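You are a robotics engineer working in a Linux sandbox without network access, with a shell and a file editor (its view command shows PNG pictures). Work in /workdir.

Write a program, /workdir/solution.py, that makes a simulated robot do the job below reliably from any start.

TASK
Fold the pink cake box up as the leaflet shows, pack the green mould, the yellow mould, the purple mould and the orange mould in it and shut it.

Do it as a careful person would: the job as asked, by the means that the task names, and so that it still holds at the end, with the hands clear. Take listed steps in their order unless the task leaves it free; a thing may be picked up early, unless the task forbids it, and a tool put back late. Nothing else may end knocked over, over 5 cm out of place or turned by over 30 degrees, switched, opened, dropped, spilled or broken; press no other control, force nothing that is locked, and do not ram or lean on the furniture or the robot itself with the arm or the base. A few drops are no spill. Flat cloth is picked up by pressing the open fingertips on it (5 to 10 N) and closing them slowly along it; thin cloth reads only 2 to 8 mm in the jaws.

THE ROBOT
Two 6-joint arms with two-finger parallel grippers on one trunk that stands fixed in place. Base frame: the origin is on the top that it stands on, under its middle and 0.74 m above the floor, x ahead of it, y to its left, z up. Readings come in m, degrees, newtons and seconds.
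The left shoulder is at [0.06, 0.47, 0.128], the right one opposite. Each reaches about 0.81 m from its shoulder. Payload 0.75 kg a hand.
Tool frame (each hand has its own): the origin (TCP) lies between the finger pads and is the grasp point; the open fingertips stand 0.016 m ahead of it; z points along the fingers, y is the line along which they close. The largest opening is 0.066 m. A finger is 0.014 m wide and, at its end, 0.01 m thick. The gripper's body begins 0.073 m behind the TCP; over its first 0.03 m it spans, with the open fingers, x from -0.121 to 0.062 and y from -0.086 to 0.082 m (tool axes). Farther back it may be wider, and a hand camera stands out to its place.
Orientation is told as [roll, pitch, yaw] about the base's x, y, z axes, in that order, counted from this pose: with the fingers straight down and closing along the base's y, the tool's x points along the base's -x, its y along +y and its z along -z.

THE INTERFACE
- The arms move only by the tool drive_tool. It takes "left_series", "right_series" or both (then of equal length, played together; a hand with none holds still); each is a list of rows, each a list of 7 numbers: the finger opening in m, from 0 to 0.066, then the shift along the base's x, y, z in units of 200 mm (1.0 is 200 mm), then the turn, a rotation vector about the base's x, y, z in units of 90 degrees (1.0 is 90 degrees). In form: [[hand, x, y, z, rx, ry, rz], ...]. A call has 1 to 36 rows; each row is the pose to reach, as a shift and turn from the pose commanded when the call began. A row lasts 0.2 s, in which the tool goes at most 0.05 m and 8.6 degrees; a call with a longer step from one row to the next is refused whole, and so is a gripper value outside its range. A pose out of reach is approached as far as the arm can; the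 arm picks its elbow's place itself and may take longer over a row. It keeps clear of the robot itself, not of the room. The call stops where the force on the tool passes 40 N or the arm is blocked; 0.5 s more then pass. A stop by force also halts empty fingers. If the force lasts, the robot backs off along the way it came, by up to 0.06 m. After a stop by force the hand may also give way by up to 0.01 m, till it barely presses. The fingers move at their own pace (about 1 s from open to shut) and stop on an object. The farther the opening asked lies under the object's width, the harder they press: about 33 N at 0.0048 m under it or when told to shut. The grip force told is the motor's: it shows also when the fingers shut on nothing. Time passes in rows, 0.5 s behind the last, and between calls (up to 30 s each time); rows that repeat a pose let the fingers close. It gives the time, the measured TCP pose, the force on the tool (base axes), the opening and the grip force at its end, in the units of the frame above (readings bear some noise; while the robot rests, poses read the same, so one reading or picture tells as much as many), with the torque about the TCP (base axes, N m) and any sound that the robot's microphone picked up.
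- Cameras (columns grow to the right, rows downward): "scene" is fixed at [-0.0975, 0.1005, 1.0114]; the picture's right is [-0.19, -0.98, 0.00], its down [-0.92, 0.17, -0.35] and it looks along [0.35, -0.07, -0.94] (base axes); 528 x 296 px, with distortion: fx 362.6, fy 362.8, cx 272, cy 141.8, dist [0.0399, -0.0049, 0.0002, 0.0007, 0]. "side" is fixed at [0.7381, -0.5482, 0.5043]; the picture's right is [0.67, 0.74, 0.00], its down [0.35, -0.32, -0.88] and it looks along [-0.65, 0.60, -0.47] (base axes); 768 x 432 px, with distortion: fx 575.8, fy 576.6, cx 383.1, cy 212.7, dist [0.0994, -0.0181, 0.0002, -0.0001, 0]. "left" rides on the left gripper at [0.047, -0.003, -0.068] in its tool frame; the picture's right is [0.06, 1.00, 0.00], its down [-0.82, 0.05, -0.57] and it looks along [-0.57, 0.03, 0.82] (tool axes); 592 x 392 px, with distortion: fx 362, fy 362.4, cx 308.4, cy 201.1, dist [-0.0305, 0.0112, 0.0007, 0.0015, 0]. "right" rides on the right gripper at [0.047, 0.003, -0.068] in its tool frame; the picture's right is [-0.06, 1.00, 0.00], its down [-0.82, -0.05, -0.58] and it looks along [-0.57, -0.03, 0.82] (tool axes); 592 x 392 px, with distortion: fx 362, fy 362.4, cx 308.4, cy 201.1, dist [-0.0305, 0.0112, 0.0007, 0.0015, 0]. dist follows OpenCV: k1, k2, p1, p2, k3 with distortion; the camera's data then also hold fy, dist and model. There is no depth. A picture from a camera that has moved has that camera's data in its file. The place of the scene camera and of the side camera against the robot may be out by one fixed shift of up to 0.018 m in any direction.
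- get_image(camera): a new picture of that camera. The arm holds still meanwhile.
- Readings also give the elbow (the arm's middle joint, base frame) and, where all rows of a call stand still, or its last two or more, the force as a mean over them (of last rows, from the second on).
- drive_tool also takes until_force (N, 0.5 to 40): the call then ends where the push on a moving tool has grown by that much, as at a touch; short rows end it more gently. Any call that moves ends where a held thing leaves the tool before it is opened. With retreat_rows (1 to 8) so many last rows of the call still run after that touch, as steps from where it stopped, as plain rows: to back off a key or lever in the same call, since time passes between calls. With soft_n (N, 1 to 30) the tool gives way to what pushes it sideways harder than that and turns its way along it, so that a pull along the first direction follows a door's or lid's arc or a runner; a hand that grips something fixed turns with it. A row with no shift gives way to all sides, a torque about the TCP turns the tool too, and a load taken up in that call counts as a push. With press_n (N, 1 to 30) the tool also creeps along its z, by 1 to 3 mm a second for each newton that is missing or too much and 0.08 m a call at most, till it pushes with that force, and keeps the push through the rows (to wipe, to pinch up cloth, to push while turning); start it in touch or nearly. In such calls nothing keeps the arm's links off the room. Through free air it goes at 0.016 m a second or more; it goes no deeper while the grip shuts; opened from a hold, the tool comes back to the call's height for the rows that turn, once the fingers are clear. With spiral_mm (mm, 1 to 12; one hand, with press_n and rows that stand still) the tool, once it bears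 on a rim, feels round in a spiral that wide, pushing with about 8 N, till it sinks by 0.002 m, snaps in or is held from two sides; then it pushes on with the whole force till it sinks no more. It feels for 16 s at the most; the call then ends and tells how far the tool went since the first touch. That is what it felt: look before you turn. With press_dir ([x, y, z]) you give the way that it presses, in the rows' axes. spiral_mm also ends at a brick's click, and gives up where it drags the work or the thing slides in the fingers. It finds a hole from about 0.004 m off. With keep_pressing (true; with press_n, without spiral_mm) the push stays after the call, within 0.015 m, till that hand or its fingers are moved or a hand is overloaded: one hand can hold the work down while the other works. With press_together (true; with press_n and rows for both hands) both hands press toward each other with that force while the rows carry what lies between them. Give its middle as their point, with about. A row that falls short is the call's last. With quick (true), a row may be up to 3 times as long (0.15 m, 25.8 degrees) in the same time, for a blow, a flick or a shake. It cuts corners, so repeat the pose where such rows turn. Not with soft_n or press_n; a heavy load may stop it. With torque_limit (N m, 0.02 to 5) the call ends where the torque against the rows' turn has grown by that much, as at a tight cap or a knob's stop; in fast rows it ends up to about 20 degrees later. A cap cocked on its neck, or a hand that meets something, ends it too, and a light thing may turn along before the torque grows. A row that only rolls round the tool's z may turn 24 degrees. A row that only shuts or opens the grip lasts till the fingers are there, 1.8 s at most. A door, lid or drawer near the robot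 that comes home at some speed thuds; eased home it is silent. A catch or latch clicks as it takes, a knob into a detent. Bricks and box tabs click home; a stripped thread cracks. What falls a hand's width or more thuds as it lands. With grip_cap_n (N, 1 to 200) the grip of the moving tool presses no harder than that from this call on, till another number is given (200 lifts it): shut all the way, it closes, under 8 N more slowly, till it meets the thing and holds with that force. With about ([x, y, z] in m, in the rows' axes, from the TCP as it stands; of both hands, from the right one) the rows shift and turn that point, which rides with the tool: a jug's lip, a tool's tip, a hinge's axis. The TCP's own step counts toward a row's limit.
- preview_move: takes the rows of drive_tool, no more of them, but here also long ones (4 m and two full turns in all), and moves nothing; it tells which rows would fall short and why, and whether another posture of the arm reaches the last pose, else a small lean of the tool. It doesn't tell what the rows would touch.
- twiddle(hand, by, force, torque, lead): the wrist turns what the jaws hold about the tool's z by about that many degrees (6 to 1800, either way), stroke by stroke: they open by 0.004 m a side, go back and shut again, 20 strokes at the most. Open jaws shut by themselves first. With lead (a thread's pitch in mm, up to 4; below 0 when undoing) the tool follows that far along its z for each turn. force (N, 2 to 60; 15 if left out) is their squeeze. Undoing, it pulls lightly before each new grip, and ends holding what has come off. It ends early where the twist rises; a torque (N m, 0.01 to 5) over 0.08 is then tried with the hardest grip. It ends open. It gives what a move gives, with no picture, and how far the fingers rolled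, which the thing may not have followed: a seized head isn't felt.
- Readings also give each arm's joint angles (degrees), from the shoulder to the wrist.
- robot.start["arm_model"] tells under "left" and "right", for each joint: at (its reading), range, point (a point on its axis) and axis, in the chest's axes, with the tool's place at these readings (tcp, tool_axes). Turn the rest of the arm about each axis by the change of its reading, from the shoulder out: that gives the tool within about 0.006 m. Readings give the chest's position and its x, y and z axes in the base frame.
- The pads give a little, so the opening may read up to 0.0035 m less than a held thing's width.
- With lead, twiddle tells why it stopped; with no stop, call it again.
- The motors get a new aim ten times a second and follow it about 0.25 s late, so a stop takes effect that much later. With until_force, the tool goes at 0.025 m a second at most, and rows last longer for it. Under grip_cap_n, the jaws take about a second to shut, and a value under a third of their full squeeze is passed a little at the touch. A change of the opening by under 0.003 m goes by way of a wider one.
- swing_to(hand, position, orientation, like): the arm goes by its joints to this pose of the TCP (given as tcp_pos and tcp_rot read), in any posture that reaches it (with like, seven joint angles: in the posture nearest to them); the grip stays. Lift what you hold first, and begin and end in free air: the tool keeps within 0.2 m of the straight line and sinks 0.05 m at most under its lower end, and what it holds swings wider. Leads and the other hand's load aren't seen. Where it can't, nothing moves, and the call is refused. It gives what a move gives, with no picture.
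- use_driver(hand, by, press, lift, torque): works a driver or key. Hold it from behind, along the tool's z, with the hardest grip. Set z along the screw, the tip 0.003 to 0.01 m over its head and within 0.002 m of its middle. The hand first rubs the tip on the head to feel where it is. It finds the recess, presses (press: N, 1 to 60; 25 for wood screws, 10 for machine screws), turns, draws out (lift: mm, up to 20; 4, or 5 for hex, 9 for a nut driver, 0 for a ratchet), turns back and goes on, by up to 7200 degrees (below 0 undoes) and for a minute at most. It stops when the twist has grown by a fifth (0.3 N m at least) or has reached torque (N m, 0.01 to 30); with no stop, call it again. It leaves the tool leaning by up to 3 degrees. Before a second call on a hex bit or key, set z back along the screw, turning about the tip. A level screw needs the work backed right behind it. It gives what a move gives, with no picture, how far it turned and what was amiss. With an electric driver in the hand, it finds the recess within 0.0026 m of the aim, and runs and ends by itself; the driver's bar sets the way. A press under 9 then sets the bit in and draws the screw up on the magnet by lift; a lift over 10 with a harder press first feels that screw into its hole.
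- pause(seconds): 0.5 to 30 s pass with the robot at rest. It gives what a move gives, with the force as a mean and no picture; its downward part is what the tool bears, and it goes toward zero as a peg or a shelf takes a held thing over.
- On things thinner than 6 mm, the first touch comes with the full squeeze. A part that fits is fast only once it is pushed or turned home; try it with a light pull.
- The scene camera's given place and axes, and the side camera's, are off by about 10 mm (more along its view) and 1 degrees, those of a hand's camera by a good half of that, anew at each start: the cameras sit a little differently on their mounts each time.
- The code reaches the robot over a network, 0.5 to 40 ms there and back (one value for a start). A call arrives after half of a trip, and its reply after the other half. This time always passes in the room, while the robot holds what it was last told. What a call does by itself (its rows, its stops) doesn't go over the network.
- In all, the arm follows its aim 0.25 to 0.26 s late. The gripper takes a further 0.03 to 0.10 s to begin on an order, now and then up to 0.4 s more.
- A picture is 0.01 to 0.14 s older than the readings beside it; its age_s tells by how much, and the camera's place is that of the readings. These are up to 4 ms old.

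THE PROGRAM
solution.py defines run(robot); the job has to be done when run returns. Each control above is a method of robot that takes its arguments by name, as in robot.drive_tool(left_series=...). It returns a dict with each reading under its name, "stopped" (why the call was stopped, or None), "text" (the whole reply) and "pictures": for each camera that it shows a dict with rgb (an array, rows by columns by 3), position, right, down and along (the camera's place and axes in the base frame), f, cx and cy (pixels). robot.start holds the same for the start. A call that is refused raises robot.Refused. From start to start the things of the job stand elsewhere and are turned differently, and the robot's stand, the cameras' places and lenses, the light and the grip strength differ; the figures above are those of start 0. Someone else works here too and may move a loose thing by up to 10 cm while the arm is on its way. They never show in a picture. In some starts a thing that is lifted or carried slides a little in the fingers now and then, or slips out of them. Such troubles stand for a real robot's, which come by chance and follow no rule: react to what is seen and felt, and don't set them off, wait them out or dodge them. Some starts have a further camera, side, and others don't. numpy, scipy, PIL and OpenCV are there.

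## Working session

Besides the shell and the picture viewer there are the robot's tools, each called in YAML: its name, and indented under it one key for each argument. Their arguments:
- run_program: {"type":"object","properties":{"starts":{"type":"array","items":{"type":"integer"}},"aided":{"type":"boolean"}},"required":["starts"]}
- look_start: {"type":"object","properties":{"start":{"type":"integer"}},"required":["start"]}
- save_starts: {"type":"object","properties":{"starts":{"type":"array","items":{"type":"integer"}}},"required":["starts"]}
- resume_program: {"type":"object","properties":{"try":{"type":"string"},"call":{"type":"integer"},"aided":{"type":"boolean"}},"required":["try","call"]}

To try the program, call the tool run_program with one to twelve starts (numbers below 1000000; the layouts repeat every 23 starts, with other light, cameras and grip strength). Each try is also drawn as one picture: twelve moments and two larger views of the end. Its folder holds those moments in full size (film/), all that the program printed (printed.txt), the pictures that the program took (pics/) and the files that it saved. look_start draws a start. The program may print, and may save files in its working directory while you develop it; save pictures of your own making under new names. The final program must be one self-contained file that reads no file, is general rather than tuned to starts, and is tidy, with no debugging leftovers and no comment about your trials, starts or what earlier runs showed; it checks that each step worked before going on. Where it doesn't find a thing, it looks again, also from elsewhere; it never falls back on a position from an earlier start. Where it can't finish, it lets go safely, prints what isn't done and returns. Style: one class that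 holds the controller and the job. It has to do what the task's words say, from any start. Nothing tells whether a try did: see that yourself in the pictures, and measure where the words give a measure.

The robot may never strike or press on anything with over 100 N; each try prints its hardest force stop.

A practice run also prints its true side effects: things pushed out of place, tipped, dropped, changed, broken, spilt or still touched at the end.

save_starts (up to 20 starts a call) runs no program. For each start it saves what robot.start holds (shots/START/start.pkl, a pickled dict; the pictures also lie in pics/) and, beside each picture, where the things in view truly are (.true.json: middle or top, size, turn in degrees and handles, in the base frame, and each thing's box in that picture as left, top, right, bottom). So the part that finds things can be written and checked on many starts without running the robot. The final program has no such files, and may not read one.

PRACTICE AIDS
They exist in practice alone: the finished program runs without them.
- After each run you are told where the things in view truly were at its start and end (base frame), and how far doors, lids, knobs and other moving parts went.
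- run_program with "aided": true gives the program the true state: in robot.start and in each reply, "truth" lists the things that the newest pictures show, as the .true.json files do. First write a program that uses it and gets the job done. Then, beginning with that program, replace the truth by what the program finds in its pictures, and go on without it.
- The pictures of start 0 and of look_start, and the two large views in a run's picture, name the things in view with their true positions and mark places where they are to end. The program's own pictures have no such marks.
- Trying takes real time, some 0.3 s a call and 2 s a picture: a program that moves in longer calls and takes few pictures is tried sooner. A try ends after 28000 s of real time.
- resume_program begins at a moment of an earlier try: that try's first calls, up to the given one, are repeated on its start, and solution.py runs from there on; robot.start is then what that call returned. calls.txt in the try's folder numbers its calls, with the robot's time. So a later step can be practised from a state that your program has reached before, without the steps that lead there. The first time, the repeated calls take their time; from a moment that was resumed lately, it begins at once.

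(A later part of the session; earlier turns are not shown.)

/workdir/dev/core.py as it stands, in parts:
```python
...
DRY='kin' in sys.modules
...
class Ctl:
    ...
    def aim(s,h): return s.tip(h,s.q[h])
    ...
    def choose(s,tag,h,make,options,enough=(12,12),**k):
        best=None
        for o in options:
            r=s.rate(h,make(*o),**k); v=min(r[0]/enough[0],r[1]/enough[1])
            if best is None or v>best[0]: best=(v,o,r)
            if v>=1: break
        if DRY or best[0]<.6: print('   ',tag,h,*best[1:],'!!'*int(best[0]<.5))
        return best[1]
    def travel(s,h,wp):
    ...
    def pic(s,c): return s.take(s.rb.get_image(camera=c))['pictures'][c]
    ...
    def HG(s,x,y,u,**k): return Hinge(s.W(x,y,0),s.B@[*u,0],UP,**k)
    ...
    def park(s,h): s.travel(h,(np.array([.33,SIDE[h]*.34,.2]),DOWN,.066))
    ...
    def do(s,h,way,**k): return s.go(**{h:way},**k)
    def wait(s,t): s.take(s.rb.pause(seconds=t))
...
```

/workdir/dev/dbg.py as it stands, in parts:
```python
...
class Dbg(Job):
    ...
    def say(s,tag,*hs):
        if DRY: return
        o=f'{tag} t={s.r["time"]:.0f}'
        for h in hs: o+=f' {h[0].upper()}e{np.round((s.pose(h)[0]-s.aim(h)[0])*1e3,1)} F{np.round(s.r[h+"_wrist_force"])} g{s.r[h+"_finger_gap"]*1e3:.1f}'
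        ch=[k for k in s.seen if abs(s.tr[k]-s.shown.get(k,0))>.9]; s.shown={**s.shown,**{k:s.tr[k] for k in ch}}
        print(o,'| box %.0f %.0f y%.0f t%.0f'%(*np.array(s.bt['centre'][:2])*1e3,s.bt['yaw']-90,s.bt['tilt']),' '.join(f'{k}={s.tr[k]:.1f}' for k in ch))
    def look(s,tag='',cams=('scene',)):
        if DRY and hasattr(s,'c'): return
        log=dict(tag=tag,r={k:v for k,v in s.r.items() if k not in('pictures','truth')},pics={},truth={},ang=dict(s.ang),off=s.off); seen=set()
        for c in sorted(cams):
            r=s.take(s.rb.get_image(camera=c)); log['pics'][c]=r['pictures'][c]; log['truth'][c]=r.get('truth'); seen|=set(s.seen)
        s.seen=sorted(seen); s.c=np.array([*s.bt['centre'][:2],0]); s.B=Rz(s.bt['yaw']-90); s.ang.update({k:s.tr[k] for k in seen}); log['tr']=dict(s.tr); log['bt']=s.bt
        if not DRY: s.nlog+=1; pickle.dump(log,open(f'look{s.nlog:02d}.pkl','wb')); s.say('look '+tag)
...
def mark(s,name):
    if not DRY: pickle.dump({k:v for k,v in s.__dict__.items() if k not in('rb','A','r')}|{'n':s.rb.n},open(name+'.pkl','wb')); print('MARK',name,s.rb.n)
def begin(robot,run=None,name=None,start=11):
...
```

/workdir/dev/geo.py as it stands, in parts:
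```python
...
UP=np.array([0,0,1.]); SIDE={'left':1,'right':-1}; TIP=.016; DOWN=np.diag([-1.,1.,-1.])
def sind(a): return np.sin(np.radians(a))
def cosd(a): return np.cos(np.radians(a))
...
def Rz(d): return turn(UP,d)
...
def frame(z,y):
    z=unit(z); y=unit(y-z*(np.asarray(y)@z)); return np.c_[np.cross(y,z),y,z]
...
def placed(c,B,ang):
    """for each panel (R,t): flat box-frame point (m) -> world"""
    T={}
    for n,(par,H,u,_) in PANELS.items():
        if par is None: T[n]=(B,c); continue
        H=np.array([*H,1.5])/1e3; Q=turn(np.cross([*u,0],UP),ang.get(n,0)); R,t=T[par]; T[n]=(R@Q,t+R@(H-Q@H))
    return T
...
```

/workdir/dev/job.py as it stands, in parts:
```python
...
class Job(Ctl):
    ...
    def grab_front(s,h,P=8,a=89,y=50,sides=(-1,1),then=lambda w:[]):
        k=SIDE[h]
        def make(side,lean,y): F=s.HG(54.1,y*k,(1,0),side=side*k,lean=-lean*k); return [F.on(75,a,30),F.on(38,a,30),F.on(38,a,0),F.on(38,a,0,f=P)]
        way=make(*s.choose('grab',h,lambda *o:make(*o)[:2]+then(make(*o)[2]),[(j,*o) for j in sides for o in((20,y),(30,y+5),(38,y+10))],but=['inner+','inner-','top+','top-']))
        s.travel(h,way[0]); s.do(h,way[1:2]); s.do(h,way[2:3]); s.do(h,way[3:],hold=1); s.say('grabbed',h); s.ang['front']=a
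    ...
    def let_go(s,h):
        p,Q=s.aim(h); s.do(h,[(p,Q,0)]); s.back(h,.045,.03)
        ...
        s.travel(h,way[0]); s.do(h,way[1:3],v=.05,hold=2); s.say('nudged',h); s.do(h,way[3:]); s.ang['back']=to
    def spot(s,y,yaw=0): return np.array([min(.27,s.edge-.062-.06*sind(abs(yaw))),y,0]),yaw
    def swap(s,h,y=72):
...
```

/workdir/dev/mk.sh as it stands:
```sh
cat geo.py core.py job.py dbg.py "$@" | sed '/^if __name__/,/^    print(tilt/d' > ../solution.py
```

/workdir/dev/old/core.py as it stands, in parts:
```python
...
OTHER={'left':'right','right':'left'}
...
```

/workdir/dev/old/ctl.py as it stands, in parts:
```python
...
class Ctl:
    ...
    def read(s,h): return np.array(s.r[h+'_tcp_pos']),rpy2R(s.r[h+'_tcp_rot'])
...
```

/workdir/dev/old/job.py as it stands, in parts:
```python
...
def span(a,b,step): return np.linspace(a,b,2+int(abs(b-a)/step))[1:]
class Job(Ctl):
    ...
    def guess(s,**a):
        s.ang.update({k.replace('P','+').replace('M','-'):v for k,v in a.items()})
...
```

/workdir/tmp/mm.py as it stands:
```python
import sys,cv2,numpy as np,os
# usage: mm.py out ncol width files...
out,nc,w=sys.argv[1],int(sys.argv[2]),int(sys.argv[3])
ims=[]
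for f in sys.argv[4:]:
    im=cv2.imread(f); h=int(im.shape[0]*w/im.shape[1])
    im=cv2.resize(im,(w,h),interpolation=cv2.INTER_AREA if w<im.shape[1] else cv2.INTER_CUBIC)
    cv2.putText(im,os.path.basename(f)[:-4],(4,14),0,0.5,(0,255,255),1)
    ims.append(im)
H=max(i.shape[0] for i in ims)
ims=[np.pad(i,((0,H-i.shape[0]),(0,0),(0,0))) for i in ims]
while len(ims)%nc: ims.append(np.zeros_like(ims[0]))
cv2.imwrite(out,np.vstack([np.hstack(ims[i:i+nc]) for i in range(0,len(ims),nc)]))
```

resume_program:
  try: "055_start11"
  call: 125
  aided: true

```text
start 11: the program ran to its end; ended at 366 s after 45 calls; force stops 0; side effects: cake box front is still touched; picture: runs/056_start11/film.png
truly, at the start (base frame, m): pink cake box middle [0.222, -0.118, 0.002], turned 89.0 degrees; mould middle [0.07, 0.339, 0.02], turned -129.0 degrees; pink cake box inside top [0.218, -0.118, 0.003], turned 89.0 degrees; mould middle [0.017, 0.274, 0.02], turned -122.0 degrees; mould middle [0.135, 0.286, 0.02], turned -115.0 degrees; mould middle [0.083, 0.221, 0.02], turned -108.0 degrees; pink cake box left inner wall middle [0.218, -0.317, 0.002], turned to 0.0 degrees (shut 90.0, open 0.0); pink cake box left front ear middle [0.3, -0.248, 0.002], turned to -0.0 degrees (shut 90.0, open 0.0); pink cake box left wall top middle [0.218, -0.286, 0.002], turned to 0.0 degrees (shut 90.0, open 0.0); pink cake box left outer wall middle [0.219, -0.255, 0.002], turned to -0.0 degrees (shut 90.0, open 0.0); small white board middle [0.076, 0.28, 0.005], turned -129.0 degrees; pink cake box right inner wall middle [0.226, 0.08, 0.002], turned to 0.0 degrees (shut 90.0, open 0.0); pink cake box left back ear middle [0.139, -0.245, 0.002], turned to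 0.0 degrees (shut 90.0, open 0.0); pink cake box right wall top middle [0.225, 0.05, 0.002], turned to 0.0 degrees (shut 90.0, open 0.0); pink cake box front wall middle [0.304, -0.12, 0.002], turned to -0.0 degrees (shut 90.0, open 0.0); pink cake box right front ear middle [0.305, 0.009, 0.002], turned to -0.0 degrees (shut 90.0, open 0.0)
truly, at the end (base frame, m): pink cake box middle [0.278, 0.001, 0.002], turned 90.0 degrees; mould middle [0.07, 0.339, 0.02], turned -129.0 degrees; pink cake box inside top [0.274, 0.001, 0.003], turned 90.0 degrees; mould middle [0.017, 0.274, 0.02], turned -122.0 degrees; mould middle [0.083, 0.221, 0.02], turned -108.0 degrees; pink cake box left front ear middle [0.308, -0.104, 0.029], turned to 89.5 degrees (shut 90.0, open 0.0); pink cake box front wall middle [0.332, 0.001, 0.029], turned to 89.0 degrees (shut 90.0, open 0.0); pink cake box right inner wall middle [0.278, 0.103, 0.031], turned to 99.4 degrees (shut 90.0, open 0.0); pink cake box right front ear middle [0.309, 0.106, 0.029], turned to 89.5 degrees (shut 90.0, open 0.0); pink cake box right outer wall middle [0.278, 0.11, 0.03], turned to 89.6 degrees (shut 90.0, open 0.0); pink cake box left wall top middle [0.277, -0.104, 0.058], turned to 79.9 degrees (shut 90.0, open 0.0); pink cake box left inner wall middle [0.277, -0.1, 0.031], turned to 99.3 degrees (shut 90.0, open 0.0); pink cake box left outer wall middle [0.277, -0.107, 0.03], turned to 89.6 degrees (shut 90.0, open 0.0); pink cake box right lid wing middle [0.219, 0.119, 0.111], turned to 1.0 degrees (shut 90.0, open 0.0); pink cake box right back ear middle [0.246, 0.107, 0.03], turned to 89.5 degrees (shut 90.0, open 0.0); pink cake box lid middle [0.218, 0.002, 0.11], turned to 0.8 degrees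 (shut 90.0, open 0.0)
truly, parts that move: pink cake box left inner wall turns from 90 (shut) to 0 (open) degrees: 0 at the start, 0 to 110.8 on the way, 99.3 at the end; pink cake box left front ear turns from 90 (shut) to 0 (open) degrees: -0 at the start, -12.4 to 153.4 on the way, 89.5 at the end; pink cake box left wall top turns from 90 (shut) to 0 (open) degrees: 0 at the start, 0 to 98.6 on the way, 79.9 at the end; pink cake box left outer wall turns from 90 (shut) to 0 (open) degrees: -0 at the start, -0 to 90.5 on the way, 89.6 at the end; pink cake box right inner wall turns from 90 (shut) to 0 (open) degrees: 0 at the start, 0 to 111 on the way, 99.4 at the end; pink cake box left back ear turns from 90 (shut) to 0 (open) degrees: 0 at the start, -26.4 to 145 on the way, 89.4 at the end; pink cake box right wall top turns from 90 (shut) to 0 (open) degrees: 0 at the start, 0 to 99 on the way, 79.8 at the end; pink cake box front wall turns from 90 (shut) to 0 (open) degrees: -0 at the start, -0 to 89.5 on the way, 89 at the end
nudged t=283 Re[-0.3  0.1 -0.9] F[-4. -5. -3.] g0.3 | box 275 3 y0 t0 outer+=44.2 bear+=83.6 back=87.9
look nudged t=285 | box 275 3 y0 t0 
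MARK nudged 132
    roll right (4, 12) (37, 3, 'fear-') !!
over t=293 Re[ 1.6 -1.6  1. ] F[ -6. -10.   0.] g63.7 | box 275 3 y0 t0 top-=74.5 inner-=9.9 bear-=90.0
held t=304 Re[0.2 2.7 0.9] F[-2. -4.  3.] g40.7 | box 275 3 y0 t0 inner-=46.4 top-=98.4
down t=305 Re[-0.3  1.4  2.9] F[1. 2. 5.] g29.1 | box 275 3 y0 t0 inner-=79.2 outer-=88.8 top-=85.8
squeezed t=307 Re[0.6 3.9 6.8] F[1. 4. 2.] g13.6 | box 275 3 y0 t0 inner-=110.8 outer-=90.5 top-=69.3
MARK squeezed- 138
ease t=310 Re[ 1.2 -0.2  3. ] F[ -6. -12.   0.] g14.5 | box 276 3 y0 t1 inner-=109.4 top-=70.7
ease t=314 Re[1.4 1.3 2.4] F[-2. -4.  1.] g17.3 | box 275 3 y0 t0 inner-=99.8 top-=79.3
ease t=316 Re[1.2 1.4 2.8] F[-2. -4.  1.] g20.5 | box 275 3 y0 t0 outer-=89.6
away t=318 | box 275 3 y0 t0 
look roll- t=318 | box 275 3 y0 t0 
MARK roll- 146
grabbed t=335 Re[-0.1 -1.7 -2.6] F[-1. -2. 10.] g2.6 | box 277 2 y0 t0 back=86.8
look held t=335 | box 277 2 y0 t0 
    roll left (4, 12) (37, 3, 'fear+') !!
over t=342 Le[0.9 1.2 0.9] F[-6. 12. -0.] g65.9 | box 277 2 y0 t0 top+=74.8 inner+=9.9 outer+=90.4 fear+=90.0 bear+=90.0
held t=353 Le[-1.  -2.6 -0.3] F[-4.  5.  1.] g40.3 | box 277 2 y0 t0 inner+=48.7 top+=98.5
down t=354 Le[-0.7 -6.6  3.5] F[-0. -3.  5.] g31.1 | box 277 2 y0 t0 inner+=59.7
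squeezed t=355 Le[ 0.5 -5.4  8.5] F[ 4. -7.  3.] g13.4 | box 277 2 y0 t0 inner+=111.0 top+=69.0
MARK squeezed+ 162
ease t=358 Le[1.2 0.3 0.6] F[-5. 10.  1.] g14.8 | box 278 2 y0 t0 inner+=107.8 top+=72.4
  NOTE heard: click, click
ease t=361 Le[-0.  -0.4  0.3] F[-5.  8.  0.] g17.0 | box 278 1 y0 t0 inner+=99.5 top+=79.7
ease t=364 Le[-0.1 -1.1  0.5] F[-4.  8.  1.] g19.8 | box 278 1 y0 t0 
away t=366 | box 278 1 y0 t0 
look roll+ t=366 | box 278 1 y0 t0 
MARK roll+ 170
```

```bash
cd /workdir/dev; python3 - <<'E'
s=open('job.py').read()
s=s.replace("    def spot(s","""    def at(s,name,x,y,z=1.5,**ang):
        Q,t=placed(s.c,s.B,{**s.ang,**ang})[name]; return t+Q@[x,y,z]/1e3,Q
    def grab_side(s,h,P=10):
        k=SIDE[h]
        def make(side,lean,x): F=s.HG(x,104.8*k,(0,k),side=side*k,lean=lean*k); return [F.on(75,90,34,w=-33*np.tan(np.radians(lean))*-k),F.on(42,90,34),F.on(42,90,0),F.on(42,90,0,f=P)]
        way=make(*s.choose('side',h,lambda *o:make(*o)[:2],[(1,25,12),(1,32,14),(1,25,20),(-1,32,14)],but=[n+SG[k] for n in('outer','top','inner','fear','bear')]))
        s.travel(h,way[0]); s.do(h,way[1:2]); s.do(h,way[2:3]); s.do(h,way[3:],hold=1); s.say('grabbed',h)
    def tuck(s,h,top=120,rest=10):
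        k=SIDE[h]; t0=s.ang['tuck']
        def make(side,gam):
            def on(t,g,out=0): p,Q=s.at('tuck',-251,78*k,tuck=t); Q=Q@frame([sind(gam),-k*cosd(gam),0],[0,0,side*k]); return p-Q[:,2]*out,Q,g
            return [on(t0,.044,.04),on(t0,.044)]+[on(t,0) for t in(t0,*span(t0,top,12),*span(top,top*.63,15))]+[on(top*.63,.026),on(top*.63,.026,.045)]
        way=make(*s.choose('tuck',h,make,[(j,g) for g in(20,30,10) for j in(1,-1)],but=['tuck'])); i=3+len(span(t0,top,12))
        s.travel(h,way[0]); s.do(h,way[1:2]); s.do(h,way[2:3]); s.say('pinched',h); s.do(h,way[3:i],w=30); s.wait(rest); s.say('tuck over',h); s.pic('side'); s.say('',h); s.do(h,way[i:]); s.ang['tuck']=top*.63; s.say('tuck free',h)
    def wing(s,k,top=148):
        h=HAND[k]; n='wing'+SG[k]; G=46*sind(top)+3
        def make(side,lean):
            def on(x,y,g=44): p,Q=s.at('lid',-170,k*(97+y),1.5+x-g/2); return p,Q@frame([cosd(lean),-k*sind(lean),0],[0,0,side*k]),g/1e3
            return [on(-26,75),on(-26,37),on(-12,37),on(5,35),on(18,26),on(26,14),on(31,2),on(32,-11),on(32,-40,40),on(G-1.5,-40,G),on(36,-40),on(36,30)]
        way=make(*s.choose(n,h,make,[(j,b) for b in(70,80,55) for j in(1,-1)],but=[n,'lid']))
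        s.travel(h,way[0]); s.do(h,way[1:5],v=.06); s.say('wing 50',h); s.do(h,way[5:9],v=.06); s.say('wing in',h); s.do(h,way[9:10]); s.wait(5); s.say('wing over',h); s.do(h,way[10:]); s.ang[n]=90; s.say('wing free',h)
    def taco(s,lid,tuck,a,b,y,side,f=0):
        p,_=s.at('tuck',-215-a,y,0,lid=lid,tuck=tuck); q,_=s.at('lid',-215+b,y,0,lid=lid)
        return (p+q)/2,frame(np.cross(p-q,s.B[:,1])*-1,side*(p-q)),np.linalg.norm(p-q),-f*UP
    def shut(s,h):
        l0,t0=s.ang['lid'],s.ang['tuck']; o=OTHER[h]
        def make(y,side):
            T=lambda *a,f=0:s.taco(*a,y*SIDE[h],side*SIDE[h],f)
            way=[T(l0,t0,24,16),T(l0,t0+4,24,16,f=5),T(12,t0+6,24,17,f=6),T(25,t0+8,26,21,f=6),T(38,t0+10,30,28,f=4),T(48,90,36,36,f=3),T(54,100,38,38,f=3),T(58,109,38,38,f=3),T(64,109,37,38,f=3),T(70,107,34,38,f=3)]
            return [(way[0][0]-.03*way[0][1][:,2],*way[0][1:])]+way
        way=make(*s.choose('shut',h,make,[(y,j) for y in(30,50) for j in(1,-1)],but=['lid','tuck']))
        s.travel(h,way[0]); s.do(h,way[1:3],v=.04); s.say('on corner',h); s.do(h,way[3:5],v=.05); s.say('25',h); s.pic('side'); s.do(h,way[5:7],v=.05); s.say('48',h); s.look('48',('scene','side')); mark(s,'half')
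        return way
    def spot(s""")
open('job.py','w').write(s)
E
cat > e.py <<'E'
def run(robot):
    if DRY:
        s=begin(robot); s.c,yaw=s.spot(0); s.B=Rz(0); s.guess(front=89,back=89,lid=0,tuck=-11,fearP=90,fearM=90,bearP=90,bearM=90,outerP=90,outerM=90,topP=80,topM=80,innerP=100,innerM=100); s.park(L); s.park(R); s.grab_front(R)
    else: s=begin(robot,'056','roll+')
    V=('scene','side')
    s.let_go(R); s.grab_side(R); s.look('held',V); s.tuck(L); s.look('tuck',V); mark(s,'tuck'); s.wing(1); s.look('wing+',V); mark(s,'wing+')
    s.let_go(R); s.park(R); s.grab_side(L); s.look('held',V); s.wing(-1); s.let_go(L); s.park(L); s.park(R); s.look('wing-',V); mark(s,'wing-')
    s.shut(L)
E
sh mk.sh e.py; python3 dry.py 11 12 9 22 4
```

```text
== start 11
    grab right (-1, 20, 50) (40, 14, 'front') 
    side right (1, 25, 12) (35, 13, 'front') 
    tuck left (1, 30) (16, 15, 'outer+') 
    wing+ left (1, 80) (10, 10, 'foot') 
    side left (1, 32, 14) (28, 9, 'front') 
    wing- right (1, 80) (10, 10, 'foot') 
    shut left (50, 1) (25, 13, 'pole') 
  !! travel clearance left (np.float64(-0.0019530862447672877), 'tuck')
106 s 50 calls
== start 12
    grab right (-1, 20, 50) (33, 14, 'front') 
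    side right (1, 25, 12) (42, 13, 'front') 
    tuck left (1, 20) (12, 11, 'wing+') 
    wing+ left (1, 70) (9, 4, 'tuck') !!
    side left (1, 32, 14) (36, 9, 'front') 
    wing- right (1, 70) (10, 4, 'tuck') !!
    shut left (50, 1) (36, 0, 'pole') !!
108 s 50 calls
== start 9
    grab right (-1, 20, 50) (40, 14, 'front') 
    side right (1, 25, 12) (35, 13, 'front') 
    tuck left (1, 30) (16, 15, 'outer+') 
    wing+ left (1, 80) (10, 10, 'foot') 
    side left (1, 32, 14) (28, 9, 'front') 
    wing- right (1, 80) (10, 10, 'foot') 
    shut left (50, 1) (25, 13, 'pole') 
  !! travel clearance left (np.float64(-0.001965147258316662), 'tuck')
106 s 50 calls
== start 22
    grab right (-1, 20, 50) (40, 14, 'front') 
    side right (1, 25, 12) (35, 13, 'front') 
    tuck left (1, 30) (16, 15, 'outer+') 
    wing+ left (1, 80) (10, 10, 'foot') 
    side left (1, 32, 14) (28, 9, 'front') 
    wing- right (1, 80) (10, 10, 'foot') 
    shut left (50, 1) (25, 13, 'pole') 
  !! travel clearance left (np.float64(-0.0019577773818401766), 'tuck')
106 s 50 calls
== start 4
    grab right (-1, 20, 50) (40, 14, 'front') 
    side right (1, 25, 12) (35, 13, 'front') 
    tuck left (1, 30) (16, 15, 'outer+') 
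    wing+ left (1, 80) (10, 10, 'foot') 
    side left (1, 32, 14) (28, 9, 'front') 
    wing- right (1, 80) (10, 9, 'foot') 
    shut left (50, 1) (25, 13, 'pole') 
  !! travel clearance left (np.float64(-0.0019387706253638885), 'tuck')
107 s 50 calls
```

resume_program:
  try: "056_start11"
  call: 170
  aided: true

```text
start 11: the program ran to its end; ended at 493 s after 56 calls; force stops 0; side effects: cake box lid is still touched; cake box flap is still touched; picture: runs/057_start11/film.png
truly, at the start (base frame, m): pink cake box middle [0.222, -0.118, 0.002], turned 89.0 degrees; mould middle [0.07, 0.339, 0.02], turned -129.0 degrees; pink cake box inside top [0.218, -0.118, 0.003], turned 89.0 degrees; mould middle [0.017, 0.274, 0.02], turned -122.0 degrees; mould middle [0.135, 0.286, 0.02], turned -115.0 degrees; mould middle [0.083, 0.221, 0.02], turned -108.0 degrees; pink cake box left inner wall middle [0.218, -0.317, 0.002], turned to 0.0 degrees (shut 90.0, open 0.0); pink cake box left front ear middle [0.3, -0.248, 0.002], turned to -0.0 degrees (shut 90.0, open 0.0); pink cake box left wall top middle [0.218, -0.286, 0.002], turned to 0.0 degrees (shut 90.0, open 0.0); pink cake box left outer wall middle [0.219, -0.255, 0.002], turned to -0.0 degrees (shut 90.0, open 0.0); small white board middle [0.076, 0.28, 0.005], turned -129.0 degrees; pink cake box right inner wall middle [0.226, 0.08, 0.002], turned to 0.0 degrees (shut 90.0, open 0.0); pink cake box left back ear middle [0.139, -0.245, 0.002], turned to 0.0 degrees (shut 90.0, open 0.0); pink cake box right wall top middle [0.225, 0.05, 0.002], turned to 0.0 degrees (shut 90.0, open 0.0); pink cake box front wall middle [0.304, -0.12, 0.002], turned to -0.0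 degrees (shut 90.0, open 0.0); pink cake box right front ear middle [0.305, 0.009, 0.002], turned to -0.0 degrees (shut 90.0, open 0.0)
truly, at the end (base frame, m): pink cake box middle [0.284, 0.006, 0.002], turned 87.0 degrees; mould middle [0.07, 0.339, 0.02], turned -129.0 degrees; pink cake box inside top [0.28, 0.006, 0.003], turned 87.0 degrees; mould middle [0.017, 0.274, 0.02], turned -122.0 degrees; mould middle [0.135, 0.286, 0.02], turned -115.0 degrees; mould middle [0.083, 0.221, 0.02], turned -108.0 degrees; pink cake box tuck flap middle [0.286, 0.006, 0.137], turned to 116.0 degrees (shut 90.0, open 0.0); pink cake box right lid wing middle [0.273, 0.11, 0.1], turned to 70.4 degrees (shut 90.0, open 0.0); pink cake box lid middle [0.25, 0.007, 0.106], turned to 19.9 degrees (shut 90.0, open 0.0); pink cake box right wall top middle [0.289, 0.111, 0.058], turned to 80.4 degrees (shut 90.0, open 0.0); pink cake box right inner wall middle [0.289, 0.107, 0.031], turned to 98.8 degrees (shut 90.0, open 0.0); pink cake box right outer wall middle [0.289, 0.114, 0.03], turned to 89.6 degrees (shut 90.0, open 0.0); pink cake box right front ear middle [0.32, 0.109, 0.029], turned to 89.5 degrees (shut 90.0, open 0.0); pink cake box back wall middle [0.231, 0.008, 0.03], turned to 91.4 degrees (shut 90.0, open 0.0); pink cake box front wall middle [0.338, 0.003, 0.029], turned to 89.0 degrees (shut 90.0, open 0.0); pink cake box left lid wing middle [0.264, -0.097, 0.1], turned to 70.9 degrees (shut 90.0, open 0.0)
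truly, parts that move: pink cake box left inner wall turns from 90 (shut) to 0 (open) degrees: 0 at the start, 0 to 110.8 on the way, 98.8 at the end; pink cake box left front ear turns from 90 (shut) to 0 (open) degrees: -0 at the start, -0 to 90 on the way, 89.5 at the end; pink cake box left wall top turns from 90 (shut) to 0 (open) degrees: 0 at the start, 0 to 98.6 on the way, 80.5 at the end; pink cake box left outer wall turns from 90 (shut) to 0 (open) degrees: -0 at the start, -0 to 90.5 on the way, 89.6 at the end; pink cake box right inner wall turns from 90 (shut) to 0 (open) degrees: 0 at the start, 0 to 111 on the way, 98.8 at the end; pink cake box left back ear turns from 90 (shut) to 0 (open) degrees: 0 at the start, 0 to 90 on the way, 89.5 at the end; pink cake box right wall top turns from 90 (shut) to 0 (open) degrees: 0 at the start, 0 to 99 on the way, 80.4 at the end; pink cake box front wall turns from 90 (shut) to 0 (open) degrees: -0 at the start, -0 to 89.1 on the way, 89 at the end
grabbed t=379 Re[ 0.6  0.2 -0.4] F[8. 5. 6.] g8.7 | box 278 -1 y0 t0 
look held t=379 | box 278 -1 y0 t0 
pinched t=389 Le[ 1.3 -0.9  0.3] F[-2.  4.  0.] g1.7 | box 278 -1 y0 t0 tuck=-13.2
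tuck over t=404 Le[ 1.7 -1.3  1.3] F[ 1. -2.  5.] g1.8 | box 277 0 y0 t0 inner-=100.7 tuck=118.6
 t=404 Le[ 1.7 -1.3  1.3] F[ 1. -2.  5.] g1.8 | box 277 0 y0 t0 
  NOTE heard: click, click
tuck free t=408 Le[ 0.8  0.9 -1.2] F[ 2. -2. -4.] g26.1 | box 277 0 y0 t0 top-=80.2 tuck=70.2
look tuck t=408 | box 277 0 y0 t0 
MARK tuck 188
wing 50 t=416 Le[-1.1  1.2 -3.7] F[-6.  6. -0.] g43.5 | box 277 0 y0 t1 wing+=30.9
wing in t=419 Le[ 3.3  0.3 -1.5] F[-2.  6.  1.] g40.6 | box 277 -1 y0 t0 wing+=132.3 lid=-3.2
wing over t=426 Le[ 1.2 -1.6 -3. ] F[0. 2. 0.] g27.6 | box 276 0 y0 t0 wing+=148.1 lid=-1.3
wing free t=428 Le[-1.7  0.1 -0.7] F[ 4. -6. -6.] g43.6 | box 271 4 y0 t0 wing+=68.7
look wing+ t=428 | box 271 4 y0 t0 
MARK wing+ 196
  !! travel clearance left (np.float64(-0.0017389001744370766), 'wing+')
grabbed t=444 Le[-0.8 -0.4 -0. ] F[ 6. -5.  9.] g8.6 | box 271 7 y0 t0 inner+=100.4 back=87.7
look held t=444 | box 271 7 y0 t0 
wing 50 t=451 Re[-0.7 -0.8 -2.7] F[-6. -5.  2.] g44.0 | box 271 7 y0 t1 wing-=37.0
wing in t=453 Re[ 3.6 -2.1 -2. ] F[-2. -6.  3.] g40.9 | box 271 7 y0 t1 wing-=129.3
wing over t=460 Re[-0.6  1.4 -1.9] F[-4. -3.  2.] g27.2 | box 271 6 y0 t1 wing-=148.3
wing free t=463 Re[-1.3 -0.2 -0.6] F[ 3.  5. -5.] g44.2 | box 266 2 y0 t1 wing-=70.4
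look wing- t=472 | box 266 7 y-1 t0 inner+=98.9
MARK wing- 219
  !! travel clearance left (np.float64(-0.00511449923714391), 'tuck')
on corner t=488 Le[-3.6 -1.2 -3. ] F[-0. -0. -2.] g34.8 | box 266 7 y-1 t0 tuck=76.5
25 t=491 Le[-5.2 -0.5 -4.9] F[-4.  8.  1.] g39.1 | box 266 7 y-1 t0 tuck=101.1 lid=15.0 back=91.4
48 t=492 Le[-4.3 -3.5  3.5] F[-8. 11.  4.] g54.0 | box 284 6 y-3 t0 tuck=116.0 wing+=70.3 lid=19.9
look 48 t=492 | box 284 6 y-3 t0 
MARK half 226
```

```bash
cd /workdir/dev; python3 - <<'E'
s=open('job.py').read()
s=s.replace("on(G-1.5,-40,G),on(36,-40),on(36,30)]","on(G-1.5,-40,G),on(56,-40,64),on(56,30,64)]")
s=s.replace("return [(way[0][0]-.03*way[0][1][:,2],*way[0][1:])]+way\n","return [(way[0][0]-.045*way[0][1][:,2],*way[0][1:])]+way\n")
open('job.py','w').write(s)
E
cat > e.py <<'E'
def run(robot):
    s=begin(robot,'057','tuck')
    V=('scene','side')
    s.wing(1); s.look('wing+',V); mark(s,'wing+')
    s.let_go(R); s.park(R); s.grab_side(L); s.look('held',V); s.wing(-1); s.let_go(L); s.park(L); s.park(R); s.look('wing-',V); mark(s,'wing-')
    s.shut(L)
E
sh mk.sh e.py
```

```text
(no output)
```

resume_program:
  try: "057_start11"
  call: 188
  aided: true

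```text
start 11: the program ran to its end; ended at 495 s after 40 calls; force stops 0; side effects: cake box lid is still touched; cake box flap is still touched; picture: runs/058_start11/film.png
truly, at the start (base frame, m): pink cake box middle [0.222, -0.118, 0.002], turned 89.0 degrees; mould middle [0.07, 0.339, 0.02], turned -129.0 degrees; pink cake box inside top [0.218, -0.118, 0.003], turned 89.0 degrees; mould middle [0.017, 0.274, 0.02], turned -122.0 degrees; mould middle [0.135, 0.286, 0.02], turned -115.0 degrees; mould middle [0.083, 0.221, 0.02], turned -108.0 degrees; pink cake box left inner wall middle [0.218, -0.317, 0.002], turned to 0.0 degrees (shut 90.0, open 0.0); pink cake box left front ear middle [0.3, -0.248, 0.002], turned to -0.0 degrees (shut 90.0, open 0.0); pink cake box left wall top middle [0.218, -0.286, 0.002], turned to 0.0 degrees (shut 90.0, open 0.0); pink cake box left outer wall middle [0.219, -0.255, 0.002], turned to -0.0 degrees (shut 90.0, open 0.0); small white board middle [0.076, 0.28, 0.005], turned -129.0 degrees; pink cake box right inner wall middle [0.226, 0.08, 0.002], turned to 0.0 degrees (shut 90.0, open 0.0); pink cake box left back ear middle [0.139, -0.245, 0.002], turned to 0.0 degrees (shut 90.0, open 0.0); pink cake box right wall top middle [0.225, 0.05, 0.002], turned to 0.0 degrees (shut 90.0, open 0.0); pink cake box front wall middle [0.304, -0.12, 0.002], turned to -0.0 degrees (shut 90.0, open 0.0); pink cake box right front ear middle [0.305, 0.009, 0.002], turned to -0.0 degrees (shut 90.0, open 0.0)
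truly, at the end (base frame, m): pink cake box middle [0.273, 0.003, 0.001], turned 88.0 degrees; mould middle [0.07, 0.339, 0.02], turned -129.0 degrees; pink cake box inside top [0.269, 0.003, 0.003], turned 88.0 degrees; mould middle [0.017, 0.274, 0.02], turned -122.0 degrees; mould middle [0.135, 0.286, 0.02], turned -115.0 degrees; mould middle [0.083, 0.221, 0.02], turned -108.0 degrees; pink cake box tuck flap middle [0.301, 0.002, 0.118], turned to 104.1 degrees (shut 90.0, open 0.0); pink cake box right lid wing middle [0.273, 0.101, 0.086], turned to 86.7 degrees (shut 90.0, open 0.0); pink cake box lid middle [0.253, 0.004, 0.098], turned to 38.1 degrees (shut 90.0, open 0.0); pink cake box right wall top middle [0.276, 0.108, 0.058], turned to 80.5 degrees (shut 90.0, open 0.0); pink cake box right inner wall middle [0.276, 0.104, 0.031], turned to 98.6 degrees (shut 90.0, open 0.0); pink cake box right outer wall middle [0.276, 0.111, 0.03], turned to 89.6 degrees (shut 90.0, open 0.0); pink cake box front wall middle [0.327, 0.001, 0.029], turned to 89.0 degrees (shut 90.0, open 0.0); pink cake box left lid wing middle [0.266, -0.095, 0.086], turned to 86.7 degrees (shut 90.0, open 0.0); pink cake box left wall top middle [0.269, -0.102, 0.058], turned to 80.5 degrees (shut 90.0, open 0.0); pink cake box left inner wall middle [0.269, -0.098, 0.031], turned to 98.7 degrees (shut 90.0, open 0.0)
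truly, parts that move: pink cake box left inner wall turns from 90 (shut) to 0 (open) degrees: 0 at the start, 0 to 100.7 on the way, 98.7 at the end; pink cake box left front ear turns from 90 (shut) to 0 (open) degrees: -0 at the start, -0 to 89.6 on the way, 89.5 at the end; pink cake box left wall top turns from 90 (shut) to 0 (open) degrees: 0 at the start, 0 to 80.5 on the way, 80.5 at the end; pink cake box left outer wall turns from 90 (shut) to 0 (open) degrees: -0 at the start, -0 to 90 on the way, 89.6 at the end; pink cake box right inner wall turns from 90 (shut) to 0 (open) degrees: 0 at the start, 0 to 100.2 on the way, 98.6 at the end; pink cake box left back ear turns from 90 (shut) to 0 (open) degrees: 0 at the start, 0 to 0 on the way, 0 at the end; pink cake box right wall top turns from 90 (shut) to 0 (open) degrees: 0 at the start, 0 to 80.5 on the way, 80.5 at the end; pink cake box front wall turns from 90 (shut) to 0 (open) degrees: -0 at the start, -0 to 89 on the way, 89 at the end
wing 50 t=416 Le[-2.3  1.6 -3.3] F[-8.  6.  3.] g43.5 | box 277 0 y0 t1 wing+=28.7
wing in t=419 Le[ 3.  -0.  -1.6] F[-2.  4.  3.] g40.5 | box 277 -1 y0 t0 wing+=132.9 lid=-3.3
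  STOP stopped in row 2 (left hand): the held thing left the tool; the commanded pose is now
wing over t=427 Le[ 1.  -1.6 -1.4] F[-1.  2.  0.] g28.0 | box 276 -1 y0 t0 wing+=147.3 lid=-1.1
wing free t=430 Le[-0.6 -0.5 -0.4] F[ 5. -5. -6.] g64.3 | box 276 -1 y0 t0 wing+=85.6
look wing+ t=430 | box 276 -1 y0 t0 
MARK wing+ 198
grabbed t=445 Le[ 0.2 -0.4  0.1] F[ 4. -4.  6.] g8.5 | box 271 2 y0 t1 back=87.7 inner-=98.8
look held t=445 | box 271 2 y0 t1 
    wing- right (1, 80) (7, 7, 'foot') 
wing 50 t=453 Re[ 0.9 -0.8 -2.7] F[-6. -5.  4.] g43.8 | box 271 2 y0 t1 wing-=38.0
wing in t=456 Re[ 3.4 -1.1 -0.9] F[-4. -6.  2.] g40.2 | box 271 2 y0 t1 wing-=127.9 lid=-2.8
wing over t=463 Re[-0.2  1.4 -1.3] F[-2. -4.  2.] g27.6 | box 271 2 y0 t1 wing-=147.8 lid=-0.5
wing free t=465 Re[-0.7  1.  -0.5] F[ 4.  5. -5.] g64.3 | box 271 2 y0 t1 wing-=85.6
look wing- t=475 | box 269 3 y-1 t0 
MARK wing- 221
on corner t=490 Le[-3.2 -0.5 -2.9] F[-1.  0. -2.] g34.5 | box 269 3 y-1 t0 tuck=77.1
25 t=492 Le[-4.7 -0.6 -3.9] F[-4.  7.  2.] g37.1 | box 272 3 y-2 t0 tuck=103.5 lid=13.6 inner+=98.6 back=91.4
48 t=494 Le[ 0.2 -0.7  0.5] F[-5.  6.  2.] g55.9 | box 272 3 y-2 t0 wing+=86.5 lid=37.7 wing-=86.6
look 48 t=494 | box 273 3 y-2 t0 
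MARK half 228
```

```bash
cd /workdir; ls runs/058_start11/pics | tail; python3 tmp/mm.py tmp/v.png 2 700 $(ls runs/058_start11/pics/*side.png | tail -4)
```

```text
264_scene.json
264_scene.png
265_side.json
265_side.png
269_side.json
269_side.png
271_scene.json
271_scene.png
272_side.json
272_side.png
```

View /workdir/tmp/v.png

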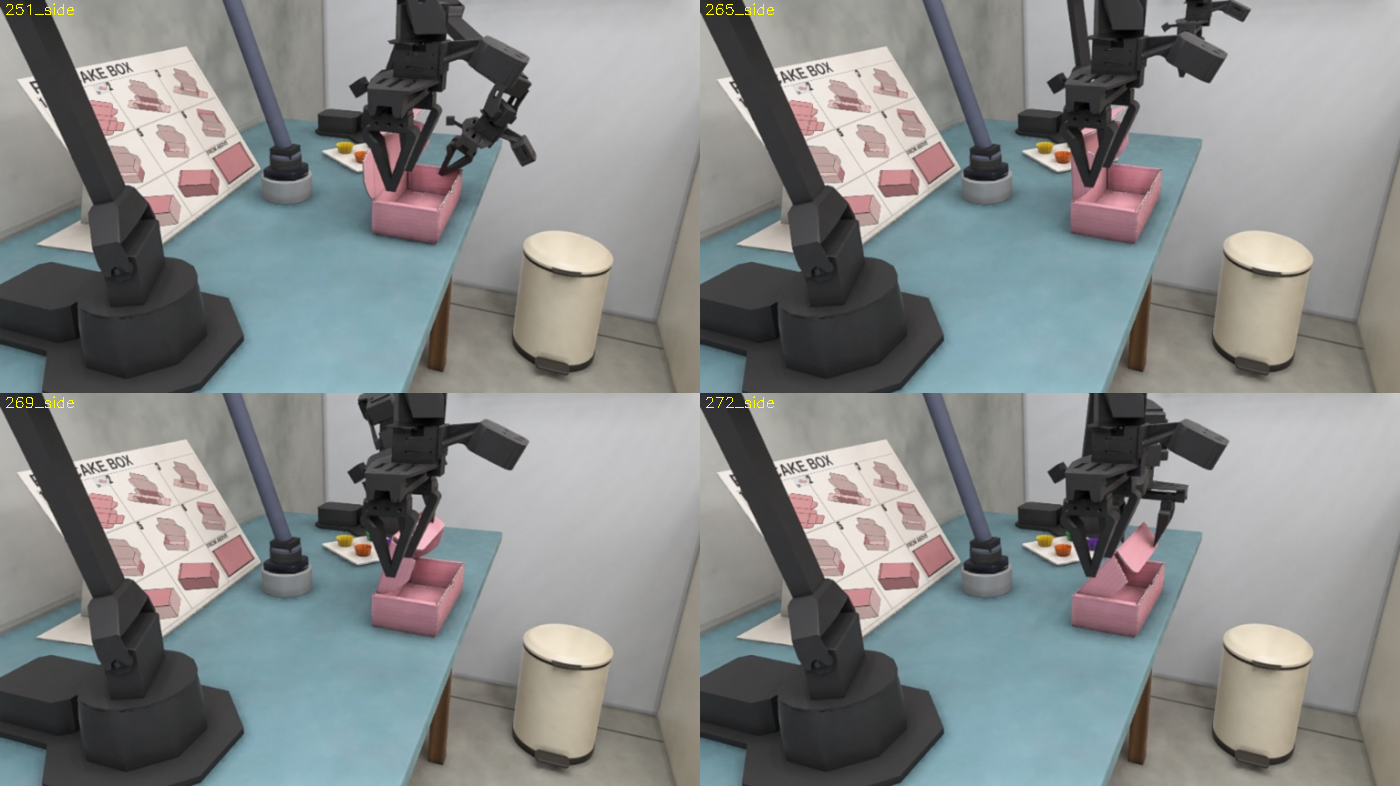

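```bash
cd /workdir/dev; python3 - <<'E'
s=open('job.py').read()
a=s.index("    def shut(s,h):"); b=s.index("    def spot(s")
s=s[:a]+"""    def shut(s,h):
        s.ang['back']=91.4; l0,t0=s.ang['lid'],s.ang['tuck']
        def make(y,side):
            y*=SIDE[h]; side*=SIDE[h]; T=lambda *a,f=0:s.taco(*a,y,side,f); Q=s.B@frame(-UP,[side,0,0])
            def D(lid,f): return s.at('lid',-178,y,0,lid=lid)[0]+s.B@[.033,0,0],Q,.066,-f*UP
            way=[T(l0,t0,24,16),T(l0,t0+10,24,18,f=3),T(12,92,26,22,f=4),T(25,100,30,28,f=4),T(38,105,35,35,f=3),T(50,110,38,38,f=3),T(58,112,37,38,f=3),T(66,110,32,38,f=3),D(70,4),D(80,4),D(89,5)]
            return [(way[0][0]-.045*way[0][1][:,2],*way[0][1:])]+way
        way=make(*s.choose('shut',h,make,[(y,j) for y in(30,50) for j in(1,-1)],but=['lid','tuck']))
        s.travel(h,way[0]); s.do(h,way[1:3],v=.04); s.say('on corner',h)
        for i in range(3,12): s.do(h,way[i:i+1],v=.05); s.pic('side'); s.say(str(i),h)
        s.wait(12); s.pic('side'); s.say('held',h); p,Q=s.aim(h); s.do(h,[(p,Q,.066),(p+.05*UP,Q,.066)],v=.03); s.pic('side'); s.say('free',h); s.wait(10); s.look('shut',('scene','side'))
"""+s[b:]
open('job.py','w').write(s)
E
cat > e.py <<'E'
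def run(robot):
    s=begin(robot,'058','wing-')
    s.shut(L)
E
sh mk.sh e.py
```

```text
(no output)
```

resume_program:
  try: "058_start11"
  call: 221
  aided: true

```text
start 11: the program ran to its end; ended at 527 s after 29 calls; force stops 0; side effects: none; picture: runs/059_start11/film.png
truly, at the start (base frame, m): pink cake box middle [0.222, -0.118, 0.002], turned 89.0 degrees; mould middle [0.07, 0.339, 0.02], turned -129.0 degrees; pink cake box inside top [0.218, -0.118, 0.003], turned 89.0 degrees; mould middle [0.017, 0.274, 0.02], turned -122.0 degrees; mould middle [0.135, 0.286, 0.02], turned -115.0 degrees; mould middle [0.083, 0.221, 0.02], turned -108.0 degrees; pink cake box left inner wall middle [0.218, -0.317, 0.002], turned to 0.0 degrees (shut 90.0, open 0.0); pink cake box left front ear middle [0.3, -0.248, 0.002], turned to -0.0 degrees (shut 90.0, open 0.0); pink cake box left wall top middle [0.218, -0.286, 0.002], turned to 0.0 degrees (shut 90.0, open 0.0); pink cake box left outer wall middle [0.219, -0.255, 0.002], turned to -0.0 degrees (shut 90.0, open 0.0); small white board middle [0.076, 0.28, 0.005], turned -129.0 degrees; pink cake box right inner wall middle [0.226, 0.08, 0.002], turned to 0.0 degrees (shut 90.0, open 0.0); pink cake box left back ear middle [0.139, -0.245, 0.002], turned to 0.0 degrees (shut 90.0, open 0.0); pink cake box right wall top middle [0.225, 0.05, 0.002], turned to 0.0 degrees (shut 90.0, open 0.0); pink cake box front wall middle [0.304, -0.12, 0.002], turned to -0.0 degrees (shut 90.0, open 0.0); pink cake box right front ear middle [0.305, 0.009, 0.002], turned to -0.0 degrees (shut 90.0, open 0.0)
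truly, at the end (base frame, m): pink cake box middle [0.268, 0.005, 0.002], turned 89.0 degrees; mould middle [0.07, 0.339, 0.02], turned -129.0 degrees; pink cake box inside top [0.264, 0.005, 0.003], turned 89.0 degrees; mould middle [0.017, 0.274, 0.02], turned -122.0 degrees; mould middle [0.135, 0.286, 0.02], turned -115.0 degrees; mould middle [0.083, 0.221, 0.02], turned -108.0 degrees; pink cake box right wall top middle [0.271, 0.11, 0.058], turned to 80.4 degrees (shut 90.0, open 0.0); pink cake box lid middle [0.268, 0.005, 0.057], turned to 89.4 degrees (shut 90.0, open 0.0); pink cake box tuck flap middle [0.319, 0.003, 0.031], turned to 90.1 degrees (shut 90.0, open 0.0); pink cake box front wall middle [0.323, 0.003, 0.029], turned to 88.8 degrees (shut 90.0, open 0.0); pink cake box right inner wall middle [0.271, 0.106, 0.031], turned to 98.7 degrees (shut 90.0, open 0.0); pink cake box back wall middle [0.215, 0.006, 0.03], turned to 91.4 degrees (shut 90.0, open 0.0); pink cake box left wall top middle [0.265, -0.101, 0.058], turned to 80.5 degrees (shut 90.0, open 0.0); pink cake box left lid wing middle [0.266, -0.093, 0.036], turned to 88.8 degrees (shut 90.0, open 0.0); pink cake box left front ear middle [0.296, -0.101, 0.029], turned to 89.5 degrees (shut 90.0, open 0.0); pink cake box left inner wall middle [0.265, -0.097, 0.031], turned to 98.7 degrees (shut 90.0, open 0.0)
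truly, parts that move: pink cake box left inner wall turns from 90 (shut) to 0 (open) degrees: 0 at the start, 0 to 100.2 on the way, 98.7 at the end; pink cake box left front ear turns from 90 (shut) to 0 (open) degrees: -0 at the start, -0 to 89.6 on the way, 89.5 at the end; pink cake box left wall top turns from 90 (shut) to 0 (open) degrees: 0 at the start, 0 to 80.5 on the way, 80.5 at the end; pink cake box left outer wall turns from 90 (shut) to 0 (open) degrees: -0 at the start, -0 to 90 on the way, 89.6 at the end; pink cake box right inner wall turns from 90 (shut) to 0 (open) degrees: 0 at the start, 0 to 100.2 on the way, 98.7 at the end; pink cake box left back ear turns from 90 (shut) to 0 (open) degrees: 0 at the start, 0 to 89.6 on the way, 89.5 at the end; pink cake box right wall top turns from 90 (shut) to 0 (open) degrees: 0 at the start, 0 to 80.4 on the way, 80.4 at the end; pink cake box front wall turns from 90 (shut) to 0 (open) degrees: -0 at the start, -0 to 89 on the way, 88.8 at the end
on corner t=486 Le[-1.7 -0.7  0.1] F[-1. -0. -3.] g34.7 | box 271 3 y-2 t0 tuck=80.5 lid=1.5
3 t=488 Le[-2.8 -0.  -0.9] F[-3.  9.  0.] g36.0 | box 271 3 y-2 t0 tuck=98.8 lid=10.5 back=89.7
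4 t=489 Le[-2.6 -0.4 -2. ] F[-6. 10.  1.] g38.4 | box 273 3 y-2 t0 tuck=114.0 lid=20.0 back=91.4
5 t=491 Le[ 0.4 -0.7  1.2] F[-7.  9.  1.] g43.5 | box 273 3 y-2 t0 lid=33.7
6 t=493 Le[ 2.5 -0.3  0.6] F[-8. 10.  2.] g44.7 | box 273 3 y-2 t0 tuck=115.6 wing+=87.7 lid=48.6 wing-=87.7
7 t=494 Le[2.2 0.1 0.5] F[-9.  9.  1.] g48.0 | box 270 3 y-1 t0 tuck=111.1 lid=56.6
  STOP stopped in row 1 (left hand): the held thing left the tool; the commanded pose is now
  STOP stopped (left hand): the held thing left the tool; the commanded pose is now the meas
8 t=498 Le[2.5 0.8 1. ] F[ 4. -2.  2.] g43.8 | box 266 4 y-1 t0 tuck=103.3 lid=66.5
9 t=499 Le[-4.7 -0.7  6.6] F[  6. -10.   4.] g65.7 | box 268 3 y-1 t0 lid=63.0
10 t=500 Le[-2.4 -1.   5.2] F[ 0. -3.  7.] g65.4 | box 268 3 y-2 t0 tuck=100.3 lid=75.6
11 t=501 Le[-1.1 -0.7  3.3] F[ 1. -4.  6.] g65.3 | box 268 3 y-2 t0 tuck=92.8 wing+=88.8 lid=86.7 wing-=88.8
held t=514 Le[-1.8  0.8  0.3] F[-2.  3.  4.] g65.3 | box 268 4 y-1 t0 tuck=90.2 lid=89.4
free t=516 Le[0.8 2.  6.5] F[-0. -0. -5.] g65.3 | box 268 5 y-1 t0 
look shut t=527 | box 268 5 y-1 t0
```

```bash
cd /workdir; python3 - <<'E'
import cv2,glob,numpy as np
F=sorted(glob.glob('runs/059_start11/pics/*side.png'))[-12:]
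I=[cv2.resize(cv2.imread(f)[90:270,360:560],None,fx=1.7,fy=1.7) for f in F]
cv2.imwrite('tmp/v.png',np.vstack([np.hstack(I[i:i+4]) for i in(0,4,8)]))
E
grep STOP runs/059_start11/printed.txt
```

```text
  STOP stopped in row 1 (left hand): the held thing left the tool; the commanded pose is now
  STOP stopped (left hand): the held thing left the tool; the commanded pose is now the meas
```

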